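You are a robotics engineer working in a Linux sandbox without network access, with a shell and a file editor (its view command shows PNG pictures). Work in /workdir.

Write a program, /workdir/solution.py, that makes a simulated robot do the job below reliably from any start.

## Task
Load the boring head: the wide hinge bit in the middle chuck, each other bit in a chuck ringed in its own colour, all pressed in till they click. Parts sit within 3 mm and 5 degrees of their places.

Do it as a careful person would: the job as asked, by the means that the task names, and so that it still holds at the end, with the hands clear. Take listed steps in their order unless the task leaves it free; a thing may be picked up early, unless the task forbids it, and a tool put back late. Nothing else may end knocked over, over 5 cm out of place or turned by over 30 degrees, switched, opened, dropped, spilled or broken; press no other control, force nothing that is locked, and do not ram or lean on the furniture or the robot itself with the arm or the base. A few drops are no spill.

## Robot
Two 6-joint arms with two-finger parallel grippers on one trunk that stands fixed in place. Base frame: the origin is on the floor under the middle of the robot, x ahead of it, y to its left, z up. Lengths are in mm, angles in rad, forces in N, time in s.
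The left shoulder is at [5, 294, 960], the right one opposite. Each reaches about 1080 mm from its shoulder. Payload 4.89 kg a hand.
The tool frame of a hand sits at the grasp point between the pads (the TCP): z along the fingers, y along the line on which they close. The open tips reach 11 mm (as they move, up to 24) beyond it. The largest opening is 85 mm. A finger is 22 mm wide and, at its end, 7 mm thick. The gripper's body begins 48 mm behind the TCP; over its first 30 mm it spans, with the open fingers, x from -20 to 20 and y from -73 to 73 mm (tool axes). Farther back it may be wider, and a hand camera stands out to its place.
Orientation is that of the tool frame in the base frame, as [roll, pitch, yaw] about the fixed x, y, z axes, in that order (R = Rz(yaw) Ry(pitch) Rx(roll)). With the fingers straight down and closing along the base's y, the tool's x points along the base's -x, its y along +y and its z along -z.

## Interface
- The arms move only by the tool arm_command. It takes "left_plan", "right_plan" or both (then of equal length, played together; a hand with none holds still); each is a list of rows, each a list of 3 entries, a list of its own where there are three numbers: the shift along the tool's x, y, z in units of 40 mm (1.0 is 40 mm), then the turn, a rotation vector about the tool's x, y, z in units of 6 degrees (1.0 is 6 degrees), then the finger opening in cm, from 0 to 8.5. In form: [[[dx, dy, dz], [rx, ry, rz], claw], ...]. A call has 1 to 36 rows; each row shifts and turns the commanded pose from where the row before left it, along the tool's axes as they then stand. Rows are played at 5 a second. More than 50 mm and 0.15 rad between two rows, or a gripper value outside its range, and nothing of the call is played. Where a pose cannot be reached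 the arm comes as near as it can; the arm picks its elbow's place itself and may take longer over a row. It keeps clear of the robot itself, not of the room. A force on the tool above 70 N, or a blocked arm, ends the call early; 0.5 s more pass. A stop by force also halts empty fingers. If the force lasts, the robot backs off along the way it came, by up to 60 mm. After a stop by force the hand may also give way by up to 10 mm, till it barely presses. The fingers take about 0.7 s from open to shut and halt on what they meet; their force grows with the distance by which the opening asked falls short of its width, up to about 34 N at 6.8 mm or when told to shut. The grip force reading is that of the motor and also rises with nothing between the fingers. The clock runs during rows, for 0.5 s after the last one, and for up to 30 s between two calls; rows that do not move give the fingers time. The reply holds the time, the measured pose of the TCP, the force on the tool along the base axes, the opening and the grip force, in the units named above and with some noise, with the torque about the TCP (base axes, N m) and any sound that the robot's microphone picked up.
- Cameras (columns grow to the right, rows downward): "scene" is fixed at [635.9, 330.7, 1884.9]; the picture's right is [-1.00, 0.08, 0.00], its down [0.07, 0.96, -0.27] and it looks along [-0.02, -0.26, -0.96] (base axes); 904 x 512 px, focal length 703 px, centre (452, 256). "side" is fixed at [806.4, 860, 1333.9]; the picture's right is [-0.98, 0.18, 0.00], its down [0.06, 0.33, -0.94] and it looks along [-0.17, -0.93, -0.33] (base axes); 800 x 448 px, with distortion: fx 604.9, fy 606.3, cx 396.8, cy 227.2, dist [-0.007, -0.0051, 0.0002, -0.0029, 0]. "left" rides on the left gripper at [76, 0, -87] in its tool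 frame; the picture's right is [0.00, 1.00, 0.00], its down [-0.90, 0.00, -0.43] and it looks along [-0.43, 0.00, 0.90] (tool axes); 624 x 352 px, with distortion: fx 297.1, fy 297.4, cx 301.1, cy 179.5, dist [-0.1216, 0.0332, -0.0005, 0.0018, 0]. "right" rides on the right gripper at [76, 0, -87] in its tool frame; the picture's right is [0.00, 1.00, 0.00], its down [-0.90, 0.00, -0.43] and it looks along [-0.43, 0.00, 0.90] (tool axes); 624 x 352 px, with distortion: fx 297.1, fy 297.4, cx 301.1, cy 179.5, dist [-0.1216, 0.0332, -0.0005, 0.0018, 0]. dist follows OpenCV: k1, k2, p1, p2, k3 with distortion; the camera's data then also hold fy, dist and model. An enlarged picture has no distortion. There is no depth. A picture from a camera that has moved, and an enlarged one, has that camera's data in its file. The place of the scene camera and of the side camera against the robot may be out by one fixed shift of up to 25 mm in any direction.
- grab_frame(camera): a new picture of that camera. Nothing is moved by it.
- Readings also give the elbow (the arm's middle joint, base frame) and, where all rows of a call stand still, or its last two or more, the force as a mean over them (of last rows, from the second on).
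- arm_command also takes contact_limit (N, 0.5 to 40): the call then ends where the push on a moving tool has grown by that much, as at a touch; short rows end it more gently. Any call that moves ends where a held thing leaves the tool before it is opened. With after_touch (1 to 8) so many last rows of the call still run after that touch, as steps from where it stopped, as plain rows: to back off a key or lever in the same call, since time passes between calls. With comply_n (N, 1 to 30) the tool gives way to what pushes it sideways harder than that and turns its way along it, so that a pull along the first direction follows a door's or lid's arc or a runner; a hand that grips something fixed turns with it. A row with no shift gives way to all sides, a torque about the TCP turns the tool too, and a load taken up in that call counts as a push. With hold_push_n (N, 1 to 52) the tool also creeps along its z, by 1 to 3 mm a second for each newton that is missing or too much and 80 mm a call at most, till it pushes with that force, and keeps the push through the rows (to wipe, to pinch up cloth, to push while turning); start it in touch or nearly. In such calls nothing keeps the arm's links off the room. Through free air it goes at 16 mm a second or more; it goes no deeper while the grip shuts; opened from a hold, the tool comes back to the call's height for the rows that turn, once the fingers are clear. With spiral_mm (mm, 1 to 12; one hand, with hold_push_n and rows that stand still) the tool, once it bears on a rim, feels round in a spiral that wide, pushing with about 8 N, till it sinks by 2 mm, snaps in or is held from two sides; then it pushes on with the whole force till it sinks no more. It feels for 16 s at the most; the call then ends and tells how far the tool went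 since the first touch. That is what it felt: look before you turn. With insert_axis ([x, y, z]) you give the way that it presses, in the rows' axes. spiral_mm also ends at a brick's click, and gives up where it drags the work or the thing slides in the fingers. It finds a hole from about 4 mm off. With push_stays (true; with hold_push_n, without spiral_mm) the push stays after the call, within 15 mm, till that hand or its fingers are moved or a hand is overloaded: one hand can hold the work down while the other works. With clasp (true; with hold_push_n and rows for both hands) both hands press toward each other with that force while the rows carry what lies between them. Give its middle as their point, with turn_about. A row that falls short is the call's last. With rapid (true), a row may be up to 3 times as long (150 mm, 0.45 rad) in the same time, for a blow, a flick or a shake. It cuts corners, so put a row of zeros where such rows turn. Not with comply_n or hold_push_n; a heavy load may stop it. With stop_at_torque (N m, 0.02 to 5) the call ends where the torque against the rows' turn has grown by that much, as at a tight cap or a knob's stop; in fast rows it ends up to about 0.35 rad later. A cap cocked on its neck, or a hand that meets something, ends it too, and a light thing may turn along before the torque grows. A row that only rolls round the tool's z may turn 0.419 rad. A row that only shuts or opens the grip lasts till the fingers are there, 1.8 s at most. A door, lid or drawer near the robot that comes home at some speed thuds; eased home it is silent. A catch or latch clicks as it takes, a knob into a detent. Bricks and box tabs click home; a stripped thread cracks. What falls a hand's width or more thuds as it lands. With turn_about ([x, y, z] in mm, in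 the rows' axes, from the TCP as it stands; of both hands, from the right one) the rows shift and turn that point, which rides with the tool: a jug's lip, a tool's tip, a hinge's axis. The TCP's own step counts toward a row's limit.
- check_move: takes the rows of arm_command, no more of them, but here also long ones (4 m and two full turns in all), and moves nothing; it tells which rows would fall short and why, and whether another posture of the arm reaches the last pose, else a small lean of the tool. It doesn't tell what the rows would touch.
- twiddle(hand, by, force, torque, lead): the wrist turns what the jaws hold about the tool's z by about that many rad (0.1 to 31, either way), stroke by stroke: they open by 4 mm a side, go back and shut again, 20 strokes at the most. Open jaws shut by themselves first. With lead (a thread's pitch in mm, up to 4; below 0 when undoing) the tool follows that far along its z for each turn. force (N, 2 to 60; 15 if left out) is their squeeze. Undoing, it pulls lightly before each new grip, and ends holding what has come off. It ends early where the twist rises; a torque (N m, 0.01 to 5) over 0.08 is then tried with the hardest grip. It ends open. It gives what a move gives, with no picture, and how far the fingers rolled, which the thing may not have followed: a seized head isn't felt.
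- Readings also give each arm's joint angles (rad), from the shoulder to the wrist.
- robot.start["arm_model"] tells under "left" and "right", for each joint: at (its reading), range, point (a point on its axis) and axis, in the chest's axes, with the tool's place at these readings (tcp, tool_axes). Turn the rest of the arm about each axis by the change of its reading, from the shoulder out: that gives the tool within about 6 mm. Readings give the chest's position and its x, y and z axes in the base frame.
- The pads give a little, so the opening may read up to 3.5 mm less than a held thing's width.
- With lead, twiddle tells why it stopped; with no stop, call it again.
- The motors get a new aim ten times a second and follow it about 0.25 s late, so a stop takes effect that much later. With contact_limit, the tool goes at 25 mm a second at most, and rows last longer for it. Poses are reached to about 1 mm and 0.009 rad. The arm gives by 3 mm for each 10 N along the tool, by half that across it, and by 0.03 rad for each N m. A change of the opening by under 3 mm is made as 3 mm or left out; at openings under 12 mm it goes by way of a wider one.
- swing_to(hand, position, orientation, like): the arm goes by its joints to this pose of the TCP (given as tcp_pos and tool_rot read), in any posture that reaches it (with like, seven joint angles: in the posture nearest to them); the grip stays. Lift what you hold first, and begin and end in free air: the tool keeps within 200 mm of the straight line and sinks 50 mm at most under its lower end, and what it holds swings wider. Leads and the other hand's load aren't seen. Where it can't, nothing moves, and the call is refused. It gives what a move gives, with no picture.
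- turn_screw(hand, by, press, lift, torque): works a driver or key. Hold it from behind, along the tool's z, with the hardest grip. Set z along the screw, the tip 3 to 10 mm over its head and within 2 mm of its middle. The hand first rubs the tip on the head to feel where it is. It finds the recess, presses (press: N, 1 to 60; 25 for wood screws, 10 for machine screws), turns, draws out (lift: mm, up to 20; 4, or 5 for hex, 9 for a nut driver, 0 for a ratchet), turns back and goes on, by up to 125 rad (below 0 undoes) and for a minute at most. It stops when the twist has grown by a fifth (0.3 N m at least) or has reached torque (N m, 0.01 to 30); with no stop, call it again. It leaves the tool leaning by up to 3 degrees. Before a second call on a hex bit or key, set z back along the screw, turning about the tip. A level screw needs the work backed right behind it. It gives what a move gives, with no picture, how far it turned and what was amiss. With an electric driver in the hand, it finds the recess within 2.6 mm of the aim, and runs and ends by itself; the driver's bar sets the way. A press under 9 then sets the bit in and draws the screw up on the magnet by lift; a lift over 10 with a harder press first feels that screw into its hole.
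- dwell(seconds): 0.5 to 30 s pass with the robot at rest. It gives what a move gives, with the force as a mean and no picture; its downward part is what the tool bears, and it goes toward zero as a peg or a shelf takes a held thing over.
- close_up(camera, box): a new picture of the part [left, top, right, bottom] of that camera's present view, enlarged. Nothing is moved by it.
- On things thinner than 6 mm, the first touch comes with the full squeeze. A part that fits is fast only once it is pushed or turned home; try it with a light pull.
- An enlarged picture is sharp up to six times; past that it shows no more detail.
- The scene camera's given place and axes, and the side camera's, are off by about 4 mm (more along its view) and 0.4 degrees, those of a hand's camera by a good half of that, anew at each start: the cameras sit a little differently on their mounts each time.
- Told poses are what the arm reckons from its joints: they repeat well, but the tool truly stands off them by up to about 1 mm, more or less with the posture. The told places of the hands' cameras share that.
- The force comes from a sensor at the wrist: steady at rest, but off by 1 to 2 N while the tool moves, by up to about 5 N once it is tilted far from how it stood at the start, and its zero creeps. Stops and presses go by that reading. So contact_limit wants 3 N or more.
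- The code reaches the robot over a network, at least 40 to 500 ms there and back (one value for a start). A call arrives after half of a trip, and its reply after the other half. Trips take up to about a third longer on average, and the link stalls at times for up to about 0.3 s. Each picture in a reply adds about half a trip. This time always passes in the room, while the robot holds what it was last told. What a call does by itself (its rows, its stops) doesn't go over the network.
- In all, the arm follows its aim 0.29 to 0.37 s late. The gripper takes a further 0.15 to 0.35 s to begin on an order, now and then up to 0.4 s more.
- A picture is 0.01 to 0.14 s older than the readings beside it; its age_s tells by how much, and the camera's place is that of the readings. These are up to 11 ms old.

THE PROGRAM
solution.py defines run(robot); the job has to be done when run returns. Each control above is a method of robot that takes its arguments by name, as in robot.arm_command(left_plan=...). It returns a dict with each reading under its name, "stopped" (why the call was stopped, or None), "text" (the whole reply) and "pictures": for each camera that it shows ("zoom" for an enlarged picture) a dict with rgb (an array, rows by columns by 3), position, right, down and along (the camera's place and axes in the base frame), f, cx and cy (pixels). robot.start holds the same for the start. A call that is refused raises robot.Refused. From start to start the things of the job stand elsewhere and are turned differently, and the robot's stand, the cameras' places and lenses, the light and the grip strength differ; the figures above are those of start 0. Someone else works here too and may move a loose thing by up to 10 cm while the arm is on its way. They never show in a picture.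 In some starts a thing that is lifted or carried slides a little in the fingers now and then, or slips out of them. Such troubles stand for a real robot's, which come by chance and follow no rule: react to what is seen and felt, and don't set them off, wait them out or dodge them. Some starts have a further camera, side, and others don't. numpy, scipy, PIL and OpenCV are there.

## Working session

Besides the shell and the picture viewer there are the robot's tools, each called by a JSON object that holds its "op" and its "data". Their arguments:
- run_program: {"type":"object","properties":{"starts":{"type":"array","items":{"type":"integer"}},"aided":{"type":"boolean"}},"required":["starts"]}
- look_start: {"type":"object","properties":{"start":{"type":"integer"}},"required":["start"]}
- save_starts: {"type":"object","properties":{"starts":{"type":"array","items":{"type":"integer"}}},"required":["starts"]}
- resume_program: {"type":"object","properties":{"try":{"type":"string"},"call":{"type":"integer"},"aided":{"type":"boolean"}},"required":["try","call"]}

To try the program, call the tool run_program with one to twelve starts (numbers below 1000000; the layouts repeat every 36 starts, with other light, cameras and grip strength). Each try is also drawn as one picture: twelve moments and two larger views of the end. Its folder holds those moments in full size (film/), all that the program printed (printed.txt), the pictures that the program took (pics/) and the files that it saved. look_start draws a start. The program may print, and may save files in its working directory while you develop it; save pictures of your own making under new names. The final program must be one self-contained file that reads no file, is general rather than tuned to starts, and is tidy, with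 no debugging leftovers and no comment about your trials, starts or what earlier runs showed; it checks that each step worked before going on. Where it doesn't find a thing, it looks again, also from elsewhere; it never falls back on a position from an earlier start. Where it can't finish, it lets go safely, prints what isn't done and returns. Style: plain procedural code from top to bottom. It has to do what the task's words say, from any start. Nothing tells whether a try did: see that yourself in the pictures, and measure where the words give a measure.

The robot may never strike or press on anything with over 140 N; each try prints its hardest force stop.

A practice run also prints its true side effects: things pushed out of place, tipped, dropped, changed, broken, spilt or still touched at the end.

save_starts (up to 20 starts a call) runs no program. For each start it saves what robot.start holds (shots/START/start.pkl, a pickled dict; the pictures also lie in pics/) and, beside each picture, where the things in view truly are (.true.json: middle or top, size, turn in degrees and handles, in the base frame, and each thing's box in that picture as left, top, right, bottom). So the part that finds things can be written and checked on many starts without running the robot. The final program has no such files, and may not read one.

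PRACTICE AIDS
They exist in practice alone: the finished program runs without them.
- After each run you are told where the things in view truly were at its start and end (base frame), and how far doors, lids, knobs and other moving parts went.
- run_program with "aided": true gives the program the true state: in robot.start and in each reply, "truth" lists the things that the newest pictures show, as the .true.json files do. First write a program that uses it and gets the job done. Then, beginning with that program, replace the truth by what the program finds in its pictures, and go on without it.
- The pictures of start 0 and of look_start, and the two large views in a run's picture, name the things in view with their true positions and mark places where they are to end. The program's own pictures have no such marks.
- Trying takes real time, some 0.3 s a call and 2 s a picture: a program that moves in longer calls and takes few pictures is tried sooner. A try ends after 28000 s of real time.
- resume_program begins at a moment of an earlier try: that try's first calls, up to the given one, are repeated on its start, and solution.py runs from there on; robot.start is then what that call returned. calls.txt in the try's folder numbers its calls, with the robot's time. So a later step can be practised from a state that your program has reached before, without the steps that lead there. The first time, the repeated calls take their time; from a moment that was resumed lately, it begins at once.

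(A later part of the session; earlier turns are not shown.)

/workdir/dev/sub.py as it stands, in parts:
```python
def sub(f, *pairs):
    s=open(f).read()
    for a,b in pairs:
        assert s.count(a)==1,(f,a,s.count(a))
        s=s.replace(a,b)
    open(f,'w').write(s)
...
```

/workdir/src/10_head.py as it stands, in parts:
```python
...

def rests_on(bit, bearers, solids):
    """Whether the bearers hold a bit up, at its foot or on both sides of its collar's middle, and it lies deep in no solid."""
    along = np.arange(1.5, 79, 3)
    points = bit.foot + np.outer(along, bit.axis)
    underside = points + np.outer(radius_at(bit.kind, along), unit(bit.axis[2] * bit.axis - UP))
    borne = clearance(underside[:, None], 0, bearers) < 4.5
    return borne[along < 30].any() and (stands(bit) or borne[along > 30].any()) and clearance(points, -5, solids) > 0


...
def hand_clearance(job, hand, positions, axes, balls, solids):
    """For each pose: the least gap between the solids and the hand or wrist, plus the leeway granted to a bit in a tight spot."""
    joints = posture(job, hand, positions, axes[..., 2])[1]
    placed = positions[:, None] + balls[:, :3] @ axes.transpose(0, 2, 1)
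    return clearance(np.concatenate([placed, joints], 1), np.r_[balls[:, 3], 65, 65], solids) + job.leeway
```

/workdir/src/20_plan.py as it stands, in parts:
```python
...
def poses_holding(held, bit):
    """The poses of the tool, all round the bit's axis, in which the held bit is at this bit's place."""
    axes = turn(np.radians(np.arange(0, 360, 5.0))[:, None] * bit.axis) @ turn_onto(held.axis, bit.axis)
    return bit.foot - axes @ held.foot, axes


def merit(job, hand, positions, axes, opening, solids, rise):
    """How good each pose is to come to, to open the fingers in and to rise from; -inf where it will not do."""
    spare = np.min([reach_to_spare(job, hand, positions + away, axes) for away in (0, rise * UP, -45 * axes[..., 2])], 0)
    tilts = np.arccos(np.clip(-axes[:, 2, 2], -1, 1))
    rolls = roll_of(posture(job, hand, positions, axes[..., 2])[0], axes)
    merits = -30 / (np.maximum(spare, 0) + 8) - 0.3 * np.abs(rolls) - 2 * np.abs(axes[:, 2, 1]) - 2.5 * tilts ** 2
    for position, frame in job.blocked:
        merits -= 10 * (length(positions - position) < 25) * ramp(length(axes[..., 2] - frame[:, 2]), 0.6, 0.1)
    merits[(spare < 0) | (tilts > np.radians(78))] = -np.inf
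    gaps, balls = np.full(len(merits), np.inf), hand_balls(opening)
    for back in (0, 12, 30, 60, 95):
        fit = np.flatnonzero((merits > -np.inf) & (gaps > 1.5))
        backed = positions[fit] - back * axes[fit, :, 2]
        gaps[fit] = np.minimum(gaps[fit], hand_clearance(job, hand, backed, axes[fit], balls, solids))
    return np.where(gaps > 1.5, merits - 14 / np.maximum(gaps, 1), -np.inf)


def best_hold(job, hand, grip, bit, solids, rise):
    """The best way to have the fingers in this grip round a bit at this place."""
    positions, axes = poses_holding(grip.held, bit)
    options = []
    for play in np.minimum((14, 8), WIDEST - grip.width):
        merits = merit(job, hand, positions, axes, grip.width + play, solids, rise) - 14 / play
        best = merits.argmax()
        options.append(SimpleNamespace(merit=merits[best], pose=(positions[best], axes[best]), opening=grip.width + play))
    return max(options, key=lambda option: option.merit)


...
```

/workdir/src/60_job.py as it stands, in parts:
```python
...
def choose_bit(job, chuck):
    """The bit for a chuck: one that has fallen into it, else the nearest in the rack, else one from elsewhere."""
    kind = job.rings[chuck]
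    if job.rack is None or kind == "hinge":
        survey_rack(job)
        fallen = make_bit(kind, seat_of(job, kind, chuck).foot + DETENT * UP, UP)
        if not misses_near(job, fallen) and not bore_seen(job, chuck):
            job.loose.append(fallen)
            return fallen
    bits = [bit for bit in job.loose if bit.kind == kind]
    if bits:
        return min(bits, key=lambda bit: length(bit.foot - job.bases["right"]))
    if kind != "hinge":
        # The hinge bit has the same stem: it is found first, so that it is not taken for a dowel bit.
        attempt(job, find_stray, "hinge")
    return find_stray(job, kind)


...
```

```bash
cd /workdir && grep -n "LOAD\|PLAN\|Trouble\|snap\|left the tool" runs/037_start406/log.txt | cut -c1-150 | sed -n 1,62p
```

```text
1:LOAD 5 call 76 real 196
4:PLAN right w8 axis [-0.5  0.  -0.9] pick az30/t30 -2.7 total -5.6 
24:   #98 t217 r rows 1 at [ 753.6   34.3 1035.8] az25/t31 err [ 0.2 -0.  -1.2] F [-0.6  3.1 13.9] w 8.0/27  heard: snap
29:LOAD 1 call 102 real 269
71:PLAN right w18 axis [ 0.9  0.  -0.3] pick az86/t24 -8.7 total -30.2 to [ 789.5 -187.7  909.6] h180
80:Trouble: the black bit cannot be taken as planned
83:LOAD 1 call 118 real 358
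129:PLAN left w18 axis [ 0.9  0.  -0.3] pick az88/t23 -7.2 total -24.9 to [869.4 160.3 909.6] h180
138:Trouble: the black bit cannot be taken as planned
141:LOAD 1 call 137 real 459
184:PLAN left w18 axis [ 0.9  0.  -0.3] pick az86/t23 -5.6 total -21.0 to [852.5 118.6 909.6] h120
201:PLAN left w8 axis [-0.9  0.  -0.4] pick az-61/t25 -5.2 total -10.3 
227:   #181 t428 l rows 1 at [ 653.2  -43.4 1030.6] az-30/t66 err [ 0.  -0.1 -0.9] F [-3.2  3.8 12.1] w 7.6/26  heard: snap
232:LOAD 6 call 185 real 653
269:PLAN left w8 axis [-1.   0.  -0.3] pick az135/t15 -6.9 total -15.2 
270:PLAN left w79 axis [ 0. -1.  0.] pick az116/t0 -3.8 total -25.3 to [775.2 129.3 909.6] h40
298:   #215 t516 l rows 1 at [ 767.5   73.1 1029.1] az-40/t76 err [ 0.5  0.2 -0.6] F [-2.5  2.9 14.5] w 7.6/27  heard: snap
303:LOAD 4 call 219 real 806
631:Trouble: no hinge bit is to be seen
652:PLAN right w8 axis [-1.   0.  -0.3] pick az-33/t14 -6.6 total -14.6 
653:PLAN left w79 axis [0. 1. 0.] pick az123/t2 -4.4 total -23.3 to [775.1 130.  909.6] h40
664:Trouble: the fingers met something on their way to the bit
667:LOAD 4 call 329 real 1241
670:PLAN right w8 axis [-0.5  0.  -0.9] pick az30/t30 -2.7 total -5.4 
690:   #351 t791 r rows 1 at [ 731.3   11.6 1036.2] az30/t31 err [ 0.6  0.1 -1.1] F [-0.6  1.9 12. ] w 7.6/27  heard: snap
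695:LOAD 2 call 355 real 1315
723:PLAN right w8 axis [-0.8  0.  -0.6] pick az-35/t34 -17.2 total -22.8 
724:PLAN right w79 axis [0. 1. 0.] pick az80/t6 -4.1 total -24.5 to [ 696.1 -208.   909.6] h40
741:PLAN right w8 axis [-1.   0.  -0.3] pick az-141/t15 -6.2 total -13.7 
743:PLAN right w18 axis [-1.   0.  -0.1] pick az-155/t5 -4.5 total -22.4 to [ 717.6 -273.7  909.6] h0
752:Trouble: the red bit cannot be taken as planned
755:LOAD 2 call 377 real 1450
784:PLAN right w8 axis [-1.   0.  -0.3] pick az-138/t15 -5.2 total -12.4 
785:PLAN right w18 axis [-1.   0.  -0.1] pick az-146/t5 -3.7 total -19.2 to [ 717.7 -274.3  909.6] h0
950:Trouble: the chuck cannot be reached with the bit as it is held
957:LOAD 2 call 415 real 1658
992:PLAN right w8 axis [-1.   0.  -0.3] pick az-176/t15 -4.5 total -11.5 
993:PLAN right w18 axis [-1.   0.  -0.1] pick az155/t6 -3.4 total -17.7 to [ 653.7 -201.9  909.6] h0
1105:Trouble: the bit did not go into its chuck
1112:LOAD 2 call 487 real 1912
1147:PLAN right w8 axis [-1.   0.  -0.3] pick az-180/t15 -4.3 total -11.3 
1148:PLAN right w18 axis [-1.   0.  -0.1] pick az162/t5 -3.2 total -17.6 to [ 654.2 -201.6  909.6] h0
1215:Trouble: the bit did not go into its chuck
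1222:LOAD 2 call 558 real 2184
1257:PLAN right w8 axis [-1.   0.  -0.3] pick az-175/t15 -4.2 total -11.2 
1258:PLAN right w18 axis [-1.   0.  -0.1] pick az166/t5 -3.1 total -17.4 to [ 654.3 -201.4  909.6] h0
1327:Trouble: the bit did not go into its chuck
1334:LOAD 2 call 631 real 2460
1369:PLAN right w8 axis [-1.   0.  -0.3] pick az-176/t15 -4.4 total -11.4 
1370:PLAN right w18 axis [-1.   0.  -0.1] pick az172/t5 -3.1 total -17.4 to [ 651.6 -200.4  909.6] h0
1439:Trouble: the bit did not go into its chuck
1446:LOAD 2 call 704 real 2741
1481:PLAN right w8 axis [-1.   0.  -0.3] pick az178/t15 -4.4 total -11.3 
1482:PLAN right w18 axis [-1.   0.  -0.1] pick az-178/t5 -3.0 total -17.3 to [ 653.5 -201.7  909.6] h0
1550:Trouble: the bit did not go into its chuck
1557:LOAD 2 call 776 real 3002
1592:PLAN right w8 axis [-1.   0.  -0.3] pick az-179/t15 -4.4 total -11.3 
1593:PLAN right w18 axis [-1.   0.  -0.1] pick az-167/t5 -3.2 total -17.5 to [ 654.  -202.1  909.6] h0
1662:Trouble: the bit did not go into its chuck
1669:LOAD 2 call 849 real 3232
1704:PLAN right w8 axis [-1.   0.  -0.3] pick az-179/t15 -4.3 total -11.3 
1705:PLAN right w18 axis [-1.   0.  -0.1] pick az-180/t5 -3.1 total -17.4 to [ 654.3 -201.3  909.6] h0
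```

View /workdir/runs/037_start406/film.png

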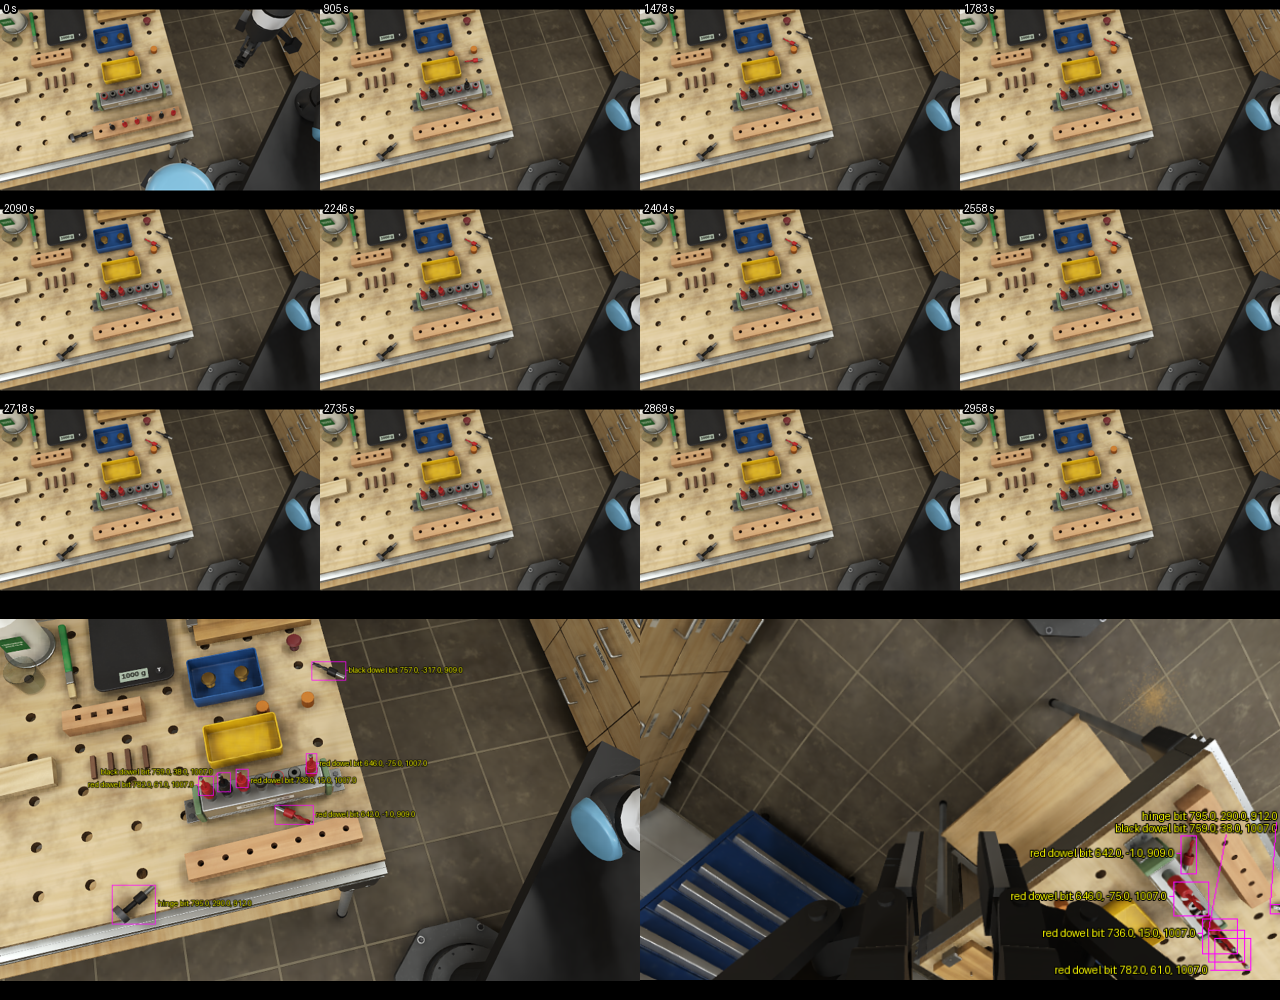

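```bash
cd /workdir && sed -n '784,1110p' runs/037_start406/log.txt | grep -v "lying" | awk '/fit #/{k=$2; if(k!=p&&best)print best; if(k!=p||$5>s){best=$0;s=$5}; p=k; next} {if(best)print best; best=""; p=""; print}' | cut -c1-190 | sed -n 1,75p
```

```text
PLAN right w8 axis [-1.   0.  -0.3] pick az-138/t15 -5.2 total -12.4 
PLAN right w18 axis [-1.   0.  -0.1] pick az-146/t5 -3.7 total -19.2 to [ 717.7 -274.3  909.6] h0
   #386 t940 r rows 23 at [ 768.7 -153.9 1024.5] az-138/t15 err [-1.1  1.5 -1.1] F [ 1.4 -0.6 -0.1] w 47.2/0  
   fit #387 red share 0.64 foot [ 700.5 -212.9  909.2] moved [-1.9  0.3 -0.2] turned 0.4 head 40 slope 0.0 
   #388 t944 r rows 7 at [ 757.3 -168.   972.3] az-147/t15 err [-0.3 -0.4  0.1] F [ 2.  -0.7 -0.3] w 22.4/0  
   #389 t946 r rows 8 at [ 748.5 -173.4  929.5] az-145/t14 err [0.2 0.5 0.9] F [ 1.6 -0.3  0. ] w 22.4/0 contact_limit 
   #390 t948 r rows 0 at [ 748.5 -173.4  929.4] az-145/t14 err  F [ 1.6 -0.4 -0.1] w 7.6/26  
   #391 t950 r rows 4 at [ 748.5 -173.6  954. ] az-145/t14 err [ 0.  -0.2 -0.4] F [ 1.8 -0.1 -0.6] w 7.6/27  
   #392 t957 r rows 27 at [ 679.1  -43.8 1084. ] az45/t75 err [ 0.8 -0.2  1. ] F [-5.5  2.3  0.3] w 7.6/27  
   fit #393 red share 0.62 foot [ 692.5  -29.4 1023.1] moved [-0.5  0.8  1.6] turned 1.9 head 22 slope 88.0 
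   #394 t965 r rows 9 at [ 678.6  -43.7 1054.6] az45/t75 err [-0.   0.3  2.9] F [-5.   1.6  1.1] w 7.6/27 contact_limit stopped in row 10 (right hand): the force on the tool changed by as mu
   #395 t966 r rows 0 at [ 678.6  -43.7 1054.7] az45/t75 err  F [-5.5  1.7  0.9] w 7.6/27  
   #396 t968 r rows 4 at [ 678.1  -44.  1082. ] az45/t75 err [-0.5 -0.3  0.2] F [-5.6  1.9 -0.4] w 7.6/27  
   #397 t970 r rows 6 at [ 679.   -43.4 1081.6] az45/t75 err [ 0.4  0.6 -0.1] F [-5.7  1.9  0. ] w 7.6/27  
   fit #398 red share 0.65 foot [ 689.2  -33.2 1020.7] moved [ 5.   4.8 -1. ] turned 4.1 head 46 slope 81.9 
   #399 t978 r rows 8 at [ 679.1  -43.8 1054.3] az45/t76 err [0.6 0.1 1.8] F [-5.7  2.5  4.4] w 7.6/27 contact_limit 
   #400 t979 r rows 0 at [ 679.1  -43.8 1054.3] az45/t76 err  F [-5.6  2.3  4.4] w 7.6/27  
   #401 t982 r rows 5 at [ 678.6  -43.2 1045.5] az45/t75 err [-0.5  0.2  1.7] F [-5.2  2.4  9. ] w 7.6/26  
   #402 t983 r rows 1 at [ 678.7  -43.7 1042.8] az45/t76 err [-0.  -0.5  0.8] F [-5.5  3.2  9.9] w 7.6/27  
   #403 t985 r rows 1 at [ 678.7  -43.2 1038.1] az45/t76 err [-0.   0.2 -1.2] F [-5.3  2.2  9.1] w 7.6/27  
   #404 t986 r rows 1 at [ 679.   -43.5 1037.4] az45/t76 err [ 0.3  0.  -0.3] F [-5.7  2.1  7.5] w 7.6/27  
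   fit #405 red share 0.00 foot [692.3 -30.  975.6] moved [0. 0. 0.] turned 0.0 head 0 slope 90.0 
   #406 t988 r rows 6 at [ 679.7  -43.6 1079.6] az45/t75 err [ 0.7 -0.1 -2.8] F [-5.7  2.3 -0.7] w 7.6/27  heard: pop
   #407 t990 r rows 6 at [ 678.8  -43.9 1082.6] az45/t75 err [0.3 0.  0.1] F [-5.4  2.  -0.5] w 7.6/27  
   fit #408 red share 0.46 foot [ 662.9  -60.7 1007.7] moved [-4.7 -4.6  9.4] turned 4.2 head 46 slope 61.5 
Trouble: the chuck cannot be reached with the bit as it is held
   #409 t997 r rows 4 at [ 678.9  -43.9 1107.6] az45/t75 err [0.1 0.  0. ] F [-5.8  1.6 -0.5] w 7.6/27  
   #411 t1005 r rows 18 at [ 794.5 -275.5  959.2] az-0/t13 err [-0.1  0.5 -0.8] F [-0.4  0.7 -0.2] w 7.6/26  
   #412 t1007 r rows 22 at [ 794.8 -275.5  949.2] az-0/t13 err [ 0.2  0.5 32.2] F [0.  0.8 1. ] w 7.6/26 contact_limit stopped in row 7 (right hand): the force on the tool changed by as much
   #413 t1009 r rows 0 at [ 794.8 -275.5  949.2] az-0/t13 err  F [-0.2  0.7  0.7] w 22.4/0  
   #414 t1010 r rows 4 at [ 784.8 -275.2  992.7] az-0/t13 err [ 0.3  0.3 -0.3] F [0.2 0.6 0.3] w 22.4/0  
   #415 t1016 r rows 22 at [ 399.2 -449.9 1259.9] az164/t0 err [-0.7 -0.4 -0.1] F [ 0.8  0.5 -0.1] w 22.4/0  
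LOAD 2 call 415 real 1658
   rack #417 [636.1  72.3 930.6] 46.18 share 0.96 ooooooo []
RACK (array([636.1,  72.3, 930.6]), np.float64(0.806038702698741)) []
   fit #420 hinge share 0.77 foot [788.2 252.3 905. ] moved [ 0.3 -2.8 -0.5] turned 2.1 head 80 slope 11.3 
   fit #422 red share 0.64 foot [ 754.3 -258.2  909.4] moved [-7.7 -0.8 -0.1] turned 1.2 head 1 slope 0.0 
   fit #423 red share 0.57 foot [681.7   3.2 907.7] moved [-7.2  1.  -1.9] turned 3.0 head -172 slope 2.5 
   fit #424 red share 0.56 foot [681.7   3.2 908.6] moved [-8.1  0.8 -1. ] turned 2.0 head -172 slope 1.0 
PLAN right w8 axis [-1.   0.  -0.3] pick az-176/t15 -4.5 total -11.5 
PLAN right w18 axis [-1.   0.  -0.1] pick az155/t6 -3.4 total -17.7 to [ 653.7 -201.9  909.6] h0
   #426 t1056 r rows 23 at [ 825.9 -259.9 1026.9] az-176/t15 err [ 1.8 -1.3  1.3] F [ 1.2 -0.5 -0.4] w 47.6/0  
   fit #427 red share 0.64 foot [ 751.3 -257.9  909.3] moved [-3.   0.3 -0.1] turned 0.5 head 1 slope 0.5 
   #428 t1060 r rows 7 at [ 824.4 -259.3  972.3] az172/t15 err [-0.  -0.3  0.2] F [ 1.4  0.1 -0.8] w 22.4/0  
   #429 t1063 r rows 8 at [ 813.  -257.7  927.8] az172/t15 err [-0.1 -0.1 -0.7] F [ 1.1  0.2 -0.4] w 22.4/0 contact_limit 
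   #430 t1065 r rows 0 at [ 813.  -257.7  927.9] az173/t15 err  F [1.1 0.6 0.3] w 8.0/27  
   #431 t1066 r rows 4 at [ 812.9 -257.6  952.7] az173/t15 err [-0.1  0.1 -0.2] F [ 1.7 -0.1 -1. ] w 8.0/27  
   #432 t1073 r rows 26 at [ 679.7  -42.4 1082.4] az45/t75 err [ 0.1  0.3 -0. ] F [-5.6  1.8  0.1] w 8.0/27  
   fit #433 red share 0.68 foot [ 693.   -28.6 1022.6] moved [0.6 1.2 2.1] turned 0.8 head 20 slope 89.1 
   #434 t1080 r rows 8 at [ 679.4  -42.4 1049.6] az45/t75 err [-0.3  0.5 -0.9] F [-5.3  1.4  0.4] w 8.0/27 contact_limit 
   #435 t1081 r rows 0 at [ 679.4  -42.5 1049.7] az45/t75 err  F [-5.   1.4  0.4] w 8.0/27  
   #436 t1083 r rows 5 at [ 679.4  -42.8 1040.7] az45/t75 err [-0.1 -1.   1.5] F [-6.4  1.5  4.6] w 7.6/27  
   #437 t1085 r rows 1 at [ 679.2  -43.  1036.9] az45/t75 err [ 0.2 -0.2 -0.3] F [-5.7  1.3  3.5] w 7.6/27  
   #438 t1086 r rows 1 at [ 679.3  -42.7 1035.2] az45/t75 err [ 0.3  0.3 -0.3] F [-5.3  2.   3.9] w 7.6/27  
   #439 t1088 r rows 1 at [ 679.4  -42.7 1034.9] az45/t75 err [-0.4 -0.1  0.3] F [-7.2  0.6  5.1] w 7.6/27  
   fit #440 red share 0.00 foot [692.3 -30.  975.1] moved [0. 0. 0.] turned 0.0 head 0 slope 90.0 
   #441 t1090 r rows 6 at [ 680.1  -42.  1079. ] az45/t75 err [ 0.7  0.7 -1.4] F [-5.6  2.1  0.1] w 7.6/27  
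   #442 t1092 r rows 6 at [ 679.2  -42.6 1079.8] az45/t75 err [-0.5  0.3 -0.7] F [-5.2  2.  -0.1] w 7.6/28  
   fit #443 red share 0.72 foot [ 692.4  -29.8 1019.5] moved [ 0.4  0.  -0.4] turned 2.3 head 51 slope 87.8 
   #444 t1095 r rows 8 at [ 679.7  -42.5 1051. ] az45/t75 err [0.2 0.1 0. ] F [-5.   1.8  0.4] w 7.6/27 contact_limit 
   #445 t1096 r rows 0 at [ 679.7  -42.5 1051.1] az45/t75 err  F [-5.2  2.   0.4] w 7.6/26  
   #446 t1099 r rows 5 at [ 679.   -43.  1041.6] az45/t75 err [-0.4 -0.6  1. ] F [-5.1  0.2  4.1] w 7.6/26  
   #447 t1100 r rows 1 at [ 679.1  -43.2 1037.6] az45/t75 err [ 0.1  0.3 -0.5] F [-5.6  1.5  3.3] w 7.6/27  
   #448 t1102 r rows 1 at [ 679.2  -43.3 1035.7] az45/t75 err [ 0.2  0.1 -0.3] F [-5.8  1.5  3.3] w 7.6/27  
   #449 t1103 r rows 1 at [ 679.4  -43.3 1035.3] az45/t75 err [-0.1 -0.4  0.4] F [-7.3  0.6  4. ] w 7.6/27  
   fit #450 red share 0.00 foot [692.3 -30.  974.9] moved [0. 0. 0.] turned 0.0 head 0 slope 90.0 
   #451 t1105 r rows 6 at [ 679.5  -42.8 1080.4] az45/t75 err [ 0.1  0.5 -0.6] F [-6.   1.9 -0.6] w 7.6/26  
   #452 t1107 r rows 6 at [ 679.8  -43.  1081.4] az45/t75 err [ 0.3 -0.4  0.4] F [-5.6  1.5 -0.1] w 7.6/27  
   fit #453 red share 0.77 foot [ 692.2  -30.3 1021.3] moved [-0.4 -0.2  0.3] turned 3.4 head 41 slope 86.7 
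   #454 t1110 r rows 8 at [ 679.4  -42.5 1050.6] az45/t75 err [-0.2  0.2 -0.2] F [-5.7  2.  -0.1] w 7.6/27 contact_limit 
   #455 t1112 r rows 0 at [ 679.4  -42.5 1050.7] az45/t75 err  F [-5.8  2.2 -0.1] w 7.6/27  
   #456 t1114 r rows 5 at [ 679.2  -42.9 1041.3] az45/t75 err [ 0.3 -0.   1.1] F [-5.   1.8  4.6] w 7.6/27  
   #457 t1116 r rows 1 at [ 678.9  -43.  1036.9] az45/t75 err [-0.5  0.  -0.9] F [-5.1  2.4  3.3] w 7.6/26  
   #458 t1117 r rows 1 at [ 679.   -43.  1036.2] az45/t75 err [-0.1 -0.1  0.4] F [-5.5  2.3  3.3] w 7.6/27  
   #459 t1118 r rows 1 at [ 679.1  -42.7 1035.5] az45/t75 err [ 0.8  0.3 -0.2] F [-5.3  2.4  3.5] w 7.6/27  
```

```bash
cd /workdir && grep -n "hinge share 0.[5-9]" runs/037_start406/log.txt | awk '{if($3!=p)print; p=$3}' | cut -c1-150 | sed -n 1,12p; sed -n '184,345p' runs/037_start406/log.txt | grep -v "lying" | awk '/fit #/{k=$2; if(k!=p&&best)print best; if(k!=p||$5>s){best=$0;s=$5}; p=k; next} {if(best)print best; best=""; p=""; print}' | cut -c1-170 | grep -v "rows [01] at" | sed -n 1,70p
```

```text
41:   fit #105 hinge share 0.74 foot [765.  187.6 906. ] moved [ 1.3 -4.7  0.5] turned 5.4 head 53 slope 9.5 
96:   fit #123 hinge share 0.74 foot [764.9 187.7 906.1] moved [ 1.1 -4.7  0.6] turned 5.3 head 53 slope 9.9 
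154:   fit #142 hinge share 0.74 foot [764.9 187.6 906.2] moved [ 1.1 -4.7  0.7] turned 5.3 head 53 slope 9.8 
244:   fit #188 hinge share 0.78 foot [788.1 252.3 905.2] moved [ 0.3 -2.8 -0.3] turned 2.1 head 80 slope 11.1 
707:   fit #358 hinge share 0.78 foot [788.2 252.3 905.2] moved [ 1.3  0.2 -0.3] turned 2.1 head 80 slope 11.2 
768:   fit #382 hinge share 0.79 foot [788.  252.2 905.6] moved [1.2 0.2 0. ] turned 2.0 head 80 slope 11.0 
970:   fit #420 hinge share 0.77 foot [788.2 252.3 905. ] moved [ 0.3 -2.8 -0.5] turned 2.1 head 80 slope 11.3 
1125:   fit #492 hinge share 0.76 foot [787.7 252.2 905.9] moved [-0.2 -2.8  0.4] turned 1.6 head 80 slope 10.3 
1235:   fit #563 hinge share 0.76 foot [788.2 252.3 905.2] moved [ 0.3 -2.8 -0.3] turned 2.0 head 80 slope 10.9 
1347:   fit #636 hinge share 0.77 foot [787.9 252.3 905.6] moved [ 0.  -2.8  0. ] turned 1.9 head 80 slope 11.1 
1459:   fit #709 hinge share 0.76 foot [787.9 252.3 905.4] moved [ 0.1 -2.8 -0.1] turned 1.8 head 80 slope 10.8 
1570:   fit #781 hinge share 0.78 foot [788.  252.3 905.1] moved [ 1.2  0.2 -0.4] turned 1.9 head 80 slope 10.9 
PLAN left w18 axis [ 0.9  0.  -0.3] pick az86/t23 -5.6 total -21.0 to [852.5 118.6 909.6] h120
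   #152 t361 l rows 24 at [ 698.4   33.6 1025.8] az87/t23 err [0.9 0.9 0.2] F [-0.2 -0.9 -0.5] w 57.2/0  
   fit #153 black share 0.56 foot [722.2  71.1 903.9] moved [-3.8  1.1 -0.8] turned 9.3 head 160 slope 36.4 
   #154 t364 l rows 7 at [704.5  49.4 978.6] az99/t28 err [0.3 0.2 0.2] F [-0.2 -1.1 -0.7] w 32.4/0  
   #155 t367 l rows 8 at [700.9  70.5 939. ] az99/t28 err [-0.   0.3  0.3] F [ 0.  -1.  -0.6] w 32.4/0 contact_limit 
   #157 t371 l rows 4 at [700.9  70.5 963.8] az99/t28 err [ 0.   0.  -0.1] F [ 0.4 -0.9 -1.3] w 17.6/27  
   #158 t375 l rows 17 at [834.3 149.9 953.3] az-56/t20 err [ 0.3 -0.6  0.6] F [-1.6  1.  -0.9] w 17.6/27  
   #159 t379 l rows 17 at [833.9 149.5 927.9] az-56/t20 err [-0.1 -1.   8.2] F [-0.8  0.8  0.7] w 17.6/26 contact_limit stopped in row 15 (left hand): the force on the to
   #161 t382 l rows 4 at [825.4 162.5 970.4] az-56/t20 err [-0.1  0.5  0.2] F [-1.1  0.3 -1.6] w 31.6/0  
PLAN left w8 axis [-0.9  0.  -0.4] pick az-61/t25 -5.2 total -10.3 
   #162 t391 l rows 34 at [ 796.8  215.2 1024.4] az-61/t25 err [-0.8 -0.2 -1.2] F [-1.4  1.  -0.8] w 47.6/0  
   fit #163 black share 0.69 foot [853.9 117.4 907.9] moved [ 4.8 -7.3 -1.6] turned 1.9 head 120 slope 1.9 
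   #164 t394 l rows 8 at [814.  190.  969.7] az-63/t23 err [0.  0.5 0.6] F [-1.6  1.1 -0.5] w 21.6/0  
   #165 t397 l rows 8 at [822.3 173.2 927.8] az-63/t23 err [ 0.4 -0.5  0.1] F [-1.3  0.5  0.2] w 21.6/0 contact_limit 
   #167 t401 l rows 4 at [822.3 173.5 952.4] az-63/t23 err [-0.1  0.6 -0.2] F [-1.5  1.3 -1.3] w 7.6/27  
   #169 t410 l rows 37 at [ 653.8  -43.3 1086. ] az-30/t65 err [-0.3  0.7  0.7] F [-2.2  2.5  0.3] w 7.6/27  
   fit #170 black share 0.78 foot [ 670.8  -52.9 1022.4] moved [ 1.2 -0.8  1. ] turned 0.7 head 3 slope 89.6 
   #171 t413 l rows 8 at [ 654.   -43.  1054.1] az-30/t65 err [-0.2  1.  -0.2] F [-2.2  2.   0.4] w 7.6/26 contact_limit 
   #173 t417 l rows 5 at [ 654.3  -43.4 1044.3] az-30/t65 err [ 0.3 -0.4  0.6] F [-0.8  1.   3.2] w 7.6/27  
   fit #177 black share 0.76 foot [670.1 -52.7 975.5] moved [ 0.5 -0.1  0.1] turned 1.2 head -30 slope 88.8 
   #184 t434 l rows 4 at [ 617.5  -23.  1049.1] az-29/t65 err [ 0.2  0.4 -0.4] F [-1.   1.5  0. ] w 22.4/0  
   fit #185 black share 0.60 foot [670.1 -52.7 966.9] moved [ 0.4 -0.1 -0.6] turned 0.9 head 162 slope 89.1 
LOAD 6 call 185 real 653
   #186 t440 l rows 24 at [ 401.5  450.2 1258.2] az-67/t0 err [ 1.6  0.9 -1.8] F [-0.6 -0.8 -1.3] w 22.4/0  
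   fit #188 hinge share 0.78 foot [788.1 252.3 905.2] moved [ 0.3 -2.8 -0.3] turned 2.1 head 80 slope 11.1 
   fit #190 red share 0.61 foot [592.6  79.6 939.5] moved [ 1.8  0.7 -0.1] turned 2.4 head -38 slope 0.0 
   fit #191 red share 0.63 foot [680.4  72.9 938.4] moved [-3.2  1.9 -1.2] turned 1.5 head 156 slope 1.4 
   fit #192 red share 0.56 foot [681.6   3.3 908.8] moved [-9.2  1.1 -0.8] turned 1.7 head -172 slope 0.7 
   fit #193 red share 0.56 foot [681.7   3.5 909.3] moved [-1.2  1.8 -0.3] turned 1.7 head -172 slope 0.0 
PLAN left w8 axis [-1.   0.  -0.3] pick az135/t15 -6.9 total -15.2 
PLAN left w79 axis [ 0. -1.  0.] pick az116/t0 -3.8 total -25.3 to [775.2 129.3 909.6] h40
   #195 t477 l rows 24 at [ 654.1   28.8 1024.4] az134/t15 err [ 0.3  1.2 -1.2] F [ 0.2 -0.1 -1.2] w 47.6/0  
   fit #196 red share 0.64 foot [592.5  80.9 939.4] moved [-0.   1.3 -0.3] turned 0.8 head -39 slope 0.5 
   #197 t480 l rows 6 at [ 649.3   35.3 1002.5] az143/t15 err [-0.3  0.   0.3] F [-0.1 -0.9  0. ] w 22.4/0  
   #198 t483 l rows 8 at [640.8  41.9 957.8] az141/t14 err [ 0.1 -0.3 -0.8] F [ 0.2 -0.3 -0.7] w 22.4/0 contact_limit 
   #200 t487 l rows 4 at [640.6  42.2 983.7] az141/t14 err [-0.3  0.3  0.8] F [ 0.6 -0.9 -2.8] w 7.6/27  
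   #201 t493 l rows 24 at [ 769.1   71.8 1082.6] az-41/t75 err [-0.3  0.1 -0.1] F [-2.   2.1  0.9] w 7.6/27  
   fit #202 red share 0.79 foot [ 784.    59.7 1020. ] moved [ 1.2 -0.4 -0.5] turned 0.7 head -36 slope 89.4 
   #203 t496 l rows 8 at [ 769.7   70.9 1053.3] az-40/t75 err [ 0.6 -0.4 -0. ] F [-1.8  2.5  0.6] w 7.6/27 contact_limit 
   #205 t500 l rows 5 at [ 769.5   72.1 1048.8] az-40/t76 err [-0.5  0.6  5.9] F [-2.3  2.6 13. ] w 7.6/27  
   #206 t502 l rows 7 at [ 770.1   70.8 1049. ] az-40/t76 err [-0.5 -0.3  0.2] F [-3.7  2.3 12.2] w 7.6/26  
   #207 t505 l rows 7 at [ 768.4   72.5 1043.4] az-40/t75 err [ 0.4 -0.2 -5.6] F [-2.9  2.1  3.5] w 7.6/27  
   fit #211 red share 0.75 foot [783.3  60.2 975.5] moved [0.1 0.  0.7] turned 1.2 head -40 slope 88.8 
   #218 t521 l rows 4 at [ 734.7  100.9 1040.6] az-40/t75 err [ 0.  -0.1 -0.3] F [-2.1  2.2  1.2] w 16.4/0  
   fit #219 red share 0.69 foot [783.2  60.2 967.1] moved [ 0.1  0.  -0.4] turned 0.1 head 153 slope 89.9 
LOAD 4 call 219 real 806
   #220 t526 l rows 23 at [ 397.3  447.9 1258.2] az-27/t0 err [-2.6 -1.4 -1.8] F [-0.7  0.  -1.2] w 16.4/0  
   fit #222 hinge share 0.24 foot [436.9  15.7 904.4] moved [-3.1  3.3 -1.1] turned 4.8 head 49 slope 12.3 
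   fit #223 hinge share 0.25 foot [436.9  15.8 904.4] moved [-4.2  2.5 -1.1] turned 4.8 head 49 slope 12.1 
   fit #224 hinge share 0.26 foot [486.2  68.5 904.8] moved [ 6.  -3.8 -0.7] turned 8.5 head -135 slope 12.0 
   fit #225 hinge share 0.16 foot [997.8 -88.2 905.3] moved [ 3.9  0.2 -0.2] turned 3.7 head -9 slope 12.3 
   fit #226 hinge share 0.12 foot [1010.7  -69.4  905.9] moved [ 0.3 -3.   0.4] turned 0.4 head -60 slope 10.9 
   fit #227 hinge share 0.26 foot [486.2  68.8 905.4] moved [ 6.  -3.3 -0.1] turned 8.2 head -134 slope 11.2 
   fit #228 hinge share 0.15 foot [843.7 235.8 906.8] moved [1.2 2.6 1.3] turned 7.2 head 163 slope 8.8 
   fit #229 hinge share 0.18 foot [709.4 -86.2 960. ] moved [ 0.6  3.3 -0.5] turned 0.8 head 145 slope 10.6 
   #230 t547 l rows 21 at [ 626.6   67.1 1124.3] az-19/t5 err [ 0.8  1.4 -1.6] F [-1.1  0.4 -0.7] w 85.2/0  
```

```bash
cd /workdir && python3 - <<'EOF'
import sys; sys.path.insert(0,'dev')
from sub import *
sub('src/10_head.py',
("""    \"\"\"For each pose: the least gap between the solids and the hand or wrist, plus the leeway granted to a bit in a tight spot.\"\"\"
""","""    \"\"\"For each pose: the least gap between the solids and the hand or wrist.\"\"\"
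"""),(", solids) + job.leeway",", solids)"))
sub('src/20_plan.py',
("def merit(job, hand, positions, axes, opening, solids, rise):","def merit(job, hand, positions, axes, opening, solids, rise, leeway=0.0):"),
("axes[fit], balls, solids))","axes[fit], balls, solids) + leeway)"),
("""round a bit at this place.\"\"\"
    positions, axes = poses_holding(grip.held, bit)
""","""round a bit at this place. Only a loose bit is granted leeway.\"\"\"
    positions, axes = poses_holding(grip.held, bit)
    leeway = job.leeway * any(bit is other for other in job.loose)
"""),
("grip.width + play, solids, rise) - 14","grip.width + play, solids, rise, leeway) - 14"))
sub('src/60_job.py',
("""    if kind != "hinge":
        # The hinge""","""    if kind != "hinge" and all(bit.kind != "hinge" for bit in job.loose):
        # The hinge"""))
EOF
cat > dev/show.sh <<'EOF'
#!/bin/bash
# show.sh RUN FROM TO  (call numbers)
awk -v a=$2 -v b=$3 '{if(match($0,/#[0-9]+/)) n=substr($0,RSTART+1,RLENGTH-1)+0; if(n>=a&&n<=b)print}' /workdir/runs/$1/log.txt | grep -v "lying" | awk '/fit #/{k=$2; if(k!=p&&best)print best; if(k!=p||$5>s){best=$0;s=$5}; p=k; next} {if(best)print best; best=""; p=""; print}' | cut -c1-170
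EOF
chmod +x dev/show.sh; dev/show.sh 036_start405 140 260 | grep -v "rows [017] at"
```

```text
   fit #142 red share 0.72 foot [728.3 -64.3 974.7] moved [0.3 0.7 1.5] turned 0.3 head -33 slope 89.7 
   #148 t335 r rows 4 at [ 701.1  -73.9 1073.7] az19/t30 err [-0.5 -0.2  0. ] F [ 1.   0.6 -0.5] w 21.8/0  
   fit #149 red share 0.71 foot [728.2 -64.6 968.4] moved [0.2 0.4 1.7] turned 0.5 head 169 slope 89.5 
LOAD 0 call 149 real 423
   #150 t341 r rows 23 at [ 401.6 -450.7 1257.3] az90/t0 err [ 1.7 -1.6 -2.6] F [0.8 0.3 0. ] w 21.8/0  
   fit #152 hinge share 0.53 foot [837.4 231.  933.3] moved [-5.6  2.7 -1.2] turned 6.2 head -60 slope 13.3 
   fit #153 hinge share 0.78 foot [847.4 243.8 904.3] moved [-1.4 -9.2 -0.2] turned 7.1 head -59 slope 10.6 
   fit #155 red share 0.43 foot [711.6 -45.7 902.6] moved [-0.2  4.4 -0.2] turned 3.7 head 131 slope 40.0 
   fit #156 red share 0.29 foot [705.3   9.7 952. ] moved [-1.7  6.  -1. ] turned 4.1 head -127 slope -39.0 
   fit #157 red share 0.24 foot [766.5 -24.9 954.6] moved [2.9 1.5 0. ] turned 0.0 head 0 slope 90.0 
   fit #158 red share 0.16 foot [ 849.  -194.5  899.6] moved [ 4.4 -1.1  0. ] turned 0.0 head 0 slope 90.0 
Trouble: there is no way to take the red bit
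   #160 t367 r rows 4 at [ 401.2 -451.2 1302.5] az90/t0 err [-0.4 -0.3  0.2] F [0.4 0.2 0.2] w 21.8/0  
LOAD 0 call 161 real 495
   rack #163 [741.8  81.5 929.6] 50.25 share 0.56 oooooxo []
RACK (array([741.8,  81.5, 929.6]), np.float64(0.8769863191888094)) [('black', array([800.6, 152.2, 909.6]))]
   fit #166 hinge share 0.54 foot [837.7 231.4 932.7] moved [-3.  -3.  -1.9] turned 6.0 head -60 slope 13.3 
   fit #167 hinge share 0.80 foot [847.4 243.7 904.2] moved [-4.4 -2.6 -0.3] turned 7.1 head -59 slope 10.7 
   fit #169 red share 0.54 foot [709.5 -40.5 902.5] moved [-2.8  4.3  0.6] turned 2.0 head 140 slope 53.3 
   fit #170 red share 0.40 foot [711.6 -45.7 903. ] moved [0.4 4.5 0.2] turned 3.7 head 131 slope 39.7 
   fit #171 red share 0.19 foot [701.  -54.8 903.8] moved [-1.9  3.1  0.2] turned 3.7 head 99 slope 24.6 
   fit #172 red share 0.29 foot [692.7  -6.3 954.4] moved [-5.3  0.5  1.4] turned 3.3 head -128 slope -41.5 
   fit #173 red share 0.34 foot [769.9 -20.8 954.6] moved [6.3 5.6 0. ] turned 0.0 head 0 slope 90.0 
   fit #174 red share 0.15 foot [ 849.  -194.6  899.6] moved [ 4.4 -1.3  0. ] turned 0.0 head 0 slope 90.0 
PLAN right w8 axis [-0.8  0.  -0.6] pick az66/t34 -5.8 total -10.0 
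   #175 t404 r rows 24 at [ 664.5  -66.4 1024. ] az66/t34 err [ 1.9 -1.1 -0.6] F [0.5 1.6 0.9] w 47.6/0  
   fit #176 red share 0.50 foot [707.1 -35.2 902. ] moved [ 3.   0.9 -0.5] turned 2.7 head 139 slope 55.9 
   #177 t408 r rows 6 at [ 670.9  -48.3 1003.3] az71/t34 err [-0.4 -0.2  0.5] F [0.7 1.5 0.8] w 21.8/0  
   #178 t411 r rows 8 at [679.2 -24.4 965.1] az71/t34 err [-0.2  0.1 -0.3] F [0.9 1.5 0.8] w 21.8/0 contact_limit 
   #180 t415 r rows 4 at [679.2 -24.1 989.8] az71/t34 err [ 0.   0.3 -0.3] F [1.2 1.3 0. ] w 7.5/34  
   #181 t422 r rows 24 at [ 667.8 -114.6 1087.5] az15/t55 err [ 0.3 -0.5 -0.2] F [1.  2.7 0. ] w 7.5/34  
   fit #182 red share 0.73 foot [ 683.1 -110.7 1018.8] moved [ 0.1  0.2 -0.6] turned 2.5 head -168 slope 87.5 
   #183 t426 r rows 8 at [ 668.1 -113.7 1058.5] az15/t55 err [0.5 0.6 0.4] F [ 0.6  2.  -0.1] w 7.5/34 contact_limit 
   #185 t430 r rows 5 at [ 669.4 -114.  1055.9] az15/t56 err [-1.  -0.8  7.8] F [ 0.5  1.1 15.3] w 7.5/34  
   #190 t440 r rows 5 at [ 669.1 -114.2 1085.5] az15/t55 err [ 0.4 -0.5 -2.5] F [ 1.3  1.7 -0.4] w 7.5/34  
   #191 t442 r rows 6 at [ 668.3 -113.8 1088.5] az15/t55 err [0.7 0.5 0.4] F [ 1.1  2.  -0.6] w 7.5/33  
   fit #192 red share 0.73 foot [ 683.5 -109.8 1020. ] moved [ 0.3 -0.2  0. ] turned 2.0 head -167 slope 88.2 
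   #193 t446 r rows 8 at [ 667.  -114.1 1058.2] az14/t56 err [-0.5  0.1  0.2] F [0.7 2.  0.3] w 7.5/34 contact_limit 
   #195 t450 r rows 5 at [ 668.3 -113.5 1050.5] az15/t56 err [ 0.1 -0.1  2.7] F [0.8 1.4 7.1] w 7.5/34  
   #198 t455 r rows 5 at [ 668.3 -113.3 1084.6] az15/t55 err [ 0.1  0.3 -3.1] F [0.4 1.3 0.1] w 7.5/34  
   #199 t457 r rows 6 at [ 668.  -114.3 1087.8] az15/t55 err [ 0.5 -0.1 -0.2] F [ 0.9  2.  -0.4] w 7.5/34  
   fit #200 red share 0.74 foot [ 683.5 -110.1 1019.1] moved [ 0.1  0.3 -0.4] turned 2.0 head -163 slope 87.9 
   #201 t461 r rows 8 at [ 667.  -114.3 1058.3] az15/t55 err [-0.6  0.1 -0. ] F [1.1 2.2 0. ] w 7.5/33 contact_limit 
   #203 t465 r rows 5 at [ 666.6 -113.9 1056.5] az15/t56 err [-1.2 -0.3  8.8] F [-0.3  1.8 18.2] w 7.5/34  
   #207 t473 r rows 5 at [ 669.9 -113.7 1085.5] az15/t55 err [ 1.1  0.1 -2.7] F [ 0.5  1.9 -0.2] w 7.5/33  
   #208 t475 r rows 6 at [ 667.1 -114.8 1088.4] az15/t55 err [-0.5 -0.4  0.1] F [ 0.8  1.8 -0.2] w 7.5/34  
   fit #209 red share 0.72 foot [ 682.3 -110.3 1019.8] moved [0.3 0.2 0.2] turned 2.3 head -159 slope 87.8 
   #210 t478 r rows 8 at [ 667.4 -114.4 1057.6] az15/t56 err [-0.2 -0.1 -0.4] F [0.5 1.7 0.1] w 7.5/34 contact_limit 
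   #212 t482 r rows 5 at [ 668.6 -113.3 1050.3] az15/t56 err [-0.4  0.5  3.1] F [-0.8  3.1  4.9] w 7.5/34  
   #215 t488 r rows 5 at [ 668.7 -113.8 1084.8] az14/t56 err [ 0.2 -0.6 -3. ] F [ 1.   1.4 -0.4] w 7.5/34  
   #216 t490 r rows 6 at [ 667.7 -114.6 1087.3] az16/t55 err [ 0.1 -0.3 -0.7] F [ 1.3  2.  -0.5] w 7.5/34  
   fit #217 red share 0.76 foot [ 682.7 -109.8 1019.1] moved [-0.2  0.3  0.1] turned 2.0 head -160 slope 87.9 
   #218 t493 r rows 8 at [ 667.7 -114.4 1059. ] az15/t55 err [0.  0.3 1.2] F [0.8 1.8 0.2] w 7.5/34 contact_limit 
   #220 t497 r rows 5 at [ 669.  -113.1 1050.4] az15/t55 err [0.3 0.3 1.9] F [1.9 0.7 5.9] w 7.5/34  
   #223 t503 r rows 5 at [ 668.7 -112.7 1085.4] az15/t55 err [-0.1  0.3 -2.4] F [ 0.9  1.4 -0.3] w 7.5/34  
Trouble: the bit did not go into its chuck
   #224 t504 r rows 4 at [ 668.8 -113.4 1110.1] az15/t55 err [ 0.1 -0.7 -0.3] F [ 0.8  1.9 -0.4] w 7.5/34  
   #225 t510 r rows 22 at [679.  -23.6 990.7] az72/t34 err [-0.8  0.6  0.2] F [0.6 1.5 0. ] w 7.5/34  
   #226 t514 r rows 17 at [679.5 -24.6 965. ] az71/t34 err [-0.3 -0.4  7.5] F [1.  1.8 1.6] w 7.5/34 contact_limit stopped in row 16 (right hand): the force on the tool c
   #228 t518 r rows 4 at [ 671.6  -48.5 1002.9] az71/t34 err [ 0.2 -0.2  0.5] F [1.  1.7 0.6] w 22.4/0  
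   #229 t524 r rows 24 at [ 401.1 -448.4 1261.3] az-152/t0 err [1.2 0.7 1.4] F [0.7 0.4 0.4] w 22.4/0  
LOAD 0 call 229 real 753
   rack #231 [741.8  81.5 929.6] 50.20 share 0.56 oooooxo []
RACK (array([741.8,  81.5, 929.6]), np.float64(0.8761488722024355)) [('black', array([800.7, 152.2, 909.6]))]
   fit #234 hinge share 0.53 foot [837.8 231.5 932.4] moved [-3.1 -2.9 -2.2] turned 6.2 head -60 slope 13.4 
   fit #235 hinge share 0.79 foot [847.7 243.8 903.9] moved [-4.1 -2.6 -0.7] turned 6.9 head -59 slope 10.9 
   fit #237 red share 0.46 foot [712.6 -45.  902.8] moved [0.4 4.3 0. ] turned 4.7 head 132 slope 40.2 
   fit #238 red share 0.57 foot [710.1 -39.4 902. ] moved [4.1 1.7 0. ] turned 1.9 head 141 slope 54.6 
   fit #239 red share 0.28 foot [706.1   9.5 951.5] moved [-1.3  5.  -1.5] turned 3.5 head -128 slope -38.7 
   fit #240 red share 0.34 foot [769.8 -20.8 954.6] moved [6.2 5.6 0. ] turned 0.0 head 0 slope 90.0 
PLAN right w8 axis [-0.8  0.  -0.6] pick az64/t37 -5.6 total -9.7 
   #241 t557 r rows 24 at [ 660.6  -71.3 1024.2] az65/t37 err [ 0.9 -1.2 -0.4] F [ 0.3  1.1 -0.4] w 47.6/0  
   fit #242 red share 0.52 foot [707.9 -35.1 902.2] moved [-2.3  4.3  0.2] turned 2.3 head 140 slope 56.9 
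   #244 t564 r rows 8 at [678.5 -29.6 971.9] az67/t37 err [-1.  -3.6  6.4] F [-0.6  1.5  0.2] w 22.4/0 contact_limit stopped in row 9 (right hand): the force on the tool 
Trouble: the fingers met something on their way to the bit
   #245 t566 r rows 4 at [ 668.5  -54.6 1008. ] az67/t37 err [ 0.7 -0.   0.2] F [0.9 1.5 0.4] w 22.4/0  
   #246 t571 r rows 24 at [ 400.6 -449.4 1260.8] az152/t0 err [ 0.7 -0.3  0.9] F [0.8 0.1 0.5] w 22.4/0  
LOAD 0 call 246 real 842
   rack #248 [741.7  81.5 929.6] 50.23 share 0.56 oooooxo []
RACK (array([741.7,  81.5, 929.6]), np.float64(0.8767135409977315)) [('black', array([800.6, 152.2, 909.6]))]
   fit #251 hinge share 0.53 foot [837.9 231.6 932. ] moved [-2.8 -2.8 -2.6] turned 6.2 head -60 slope 13.4 
   fit #252 hinge share 0.80 foot [847.1 243.5 905. ] moved [-7.5  3.5  0.4] turned 7.1 head -59 slope 10.6 
   fit #254 red share 0.44 foot [712.8 -45.  903.4] moved [0.6 4.2 0.5] turned 4.8 head 132 slope 39.3 
   fit #255 red share 0.53 foot [710.3 -40.5 901.8] moved [ 5.5  1.7 -0.1] turned 4.6 head 139 slope 52.6 
   fit #256 red share 0.29 foot [693.4  -5.4 954.4] moved [-4.5  0.5  1.4] turned 2.6 head -129 slope -41.4 
   fit #257 red share 0.31 foot [770.7 -22.  954.6] moved [7.1 4.4 0. ] turned 0.0 head 0 slope 90.0 
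   fit #258 red share 0.16 foot [ 848.5 -193.8  899.6] moved [ 3.9 -0.5  0. ] turned 0.0 head 0 slope 90.0 
PLAN right w8 axis [-0.8  0.  -0.6] pick az174/t20 -9.0 total -13.2 
   #260 t612 r rows 29 at [ 713.9  -22.4 1023.8] az174/t20 err [ 1.1 -1.7 -0.8] F [-0.2 -0.4  1.7] w 47.6/0  
```

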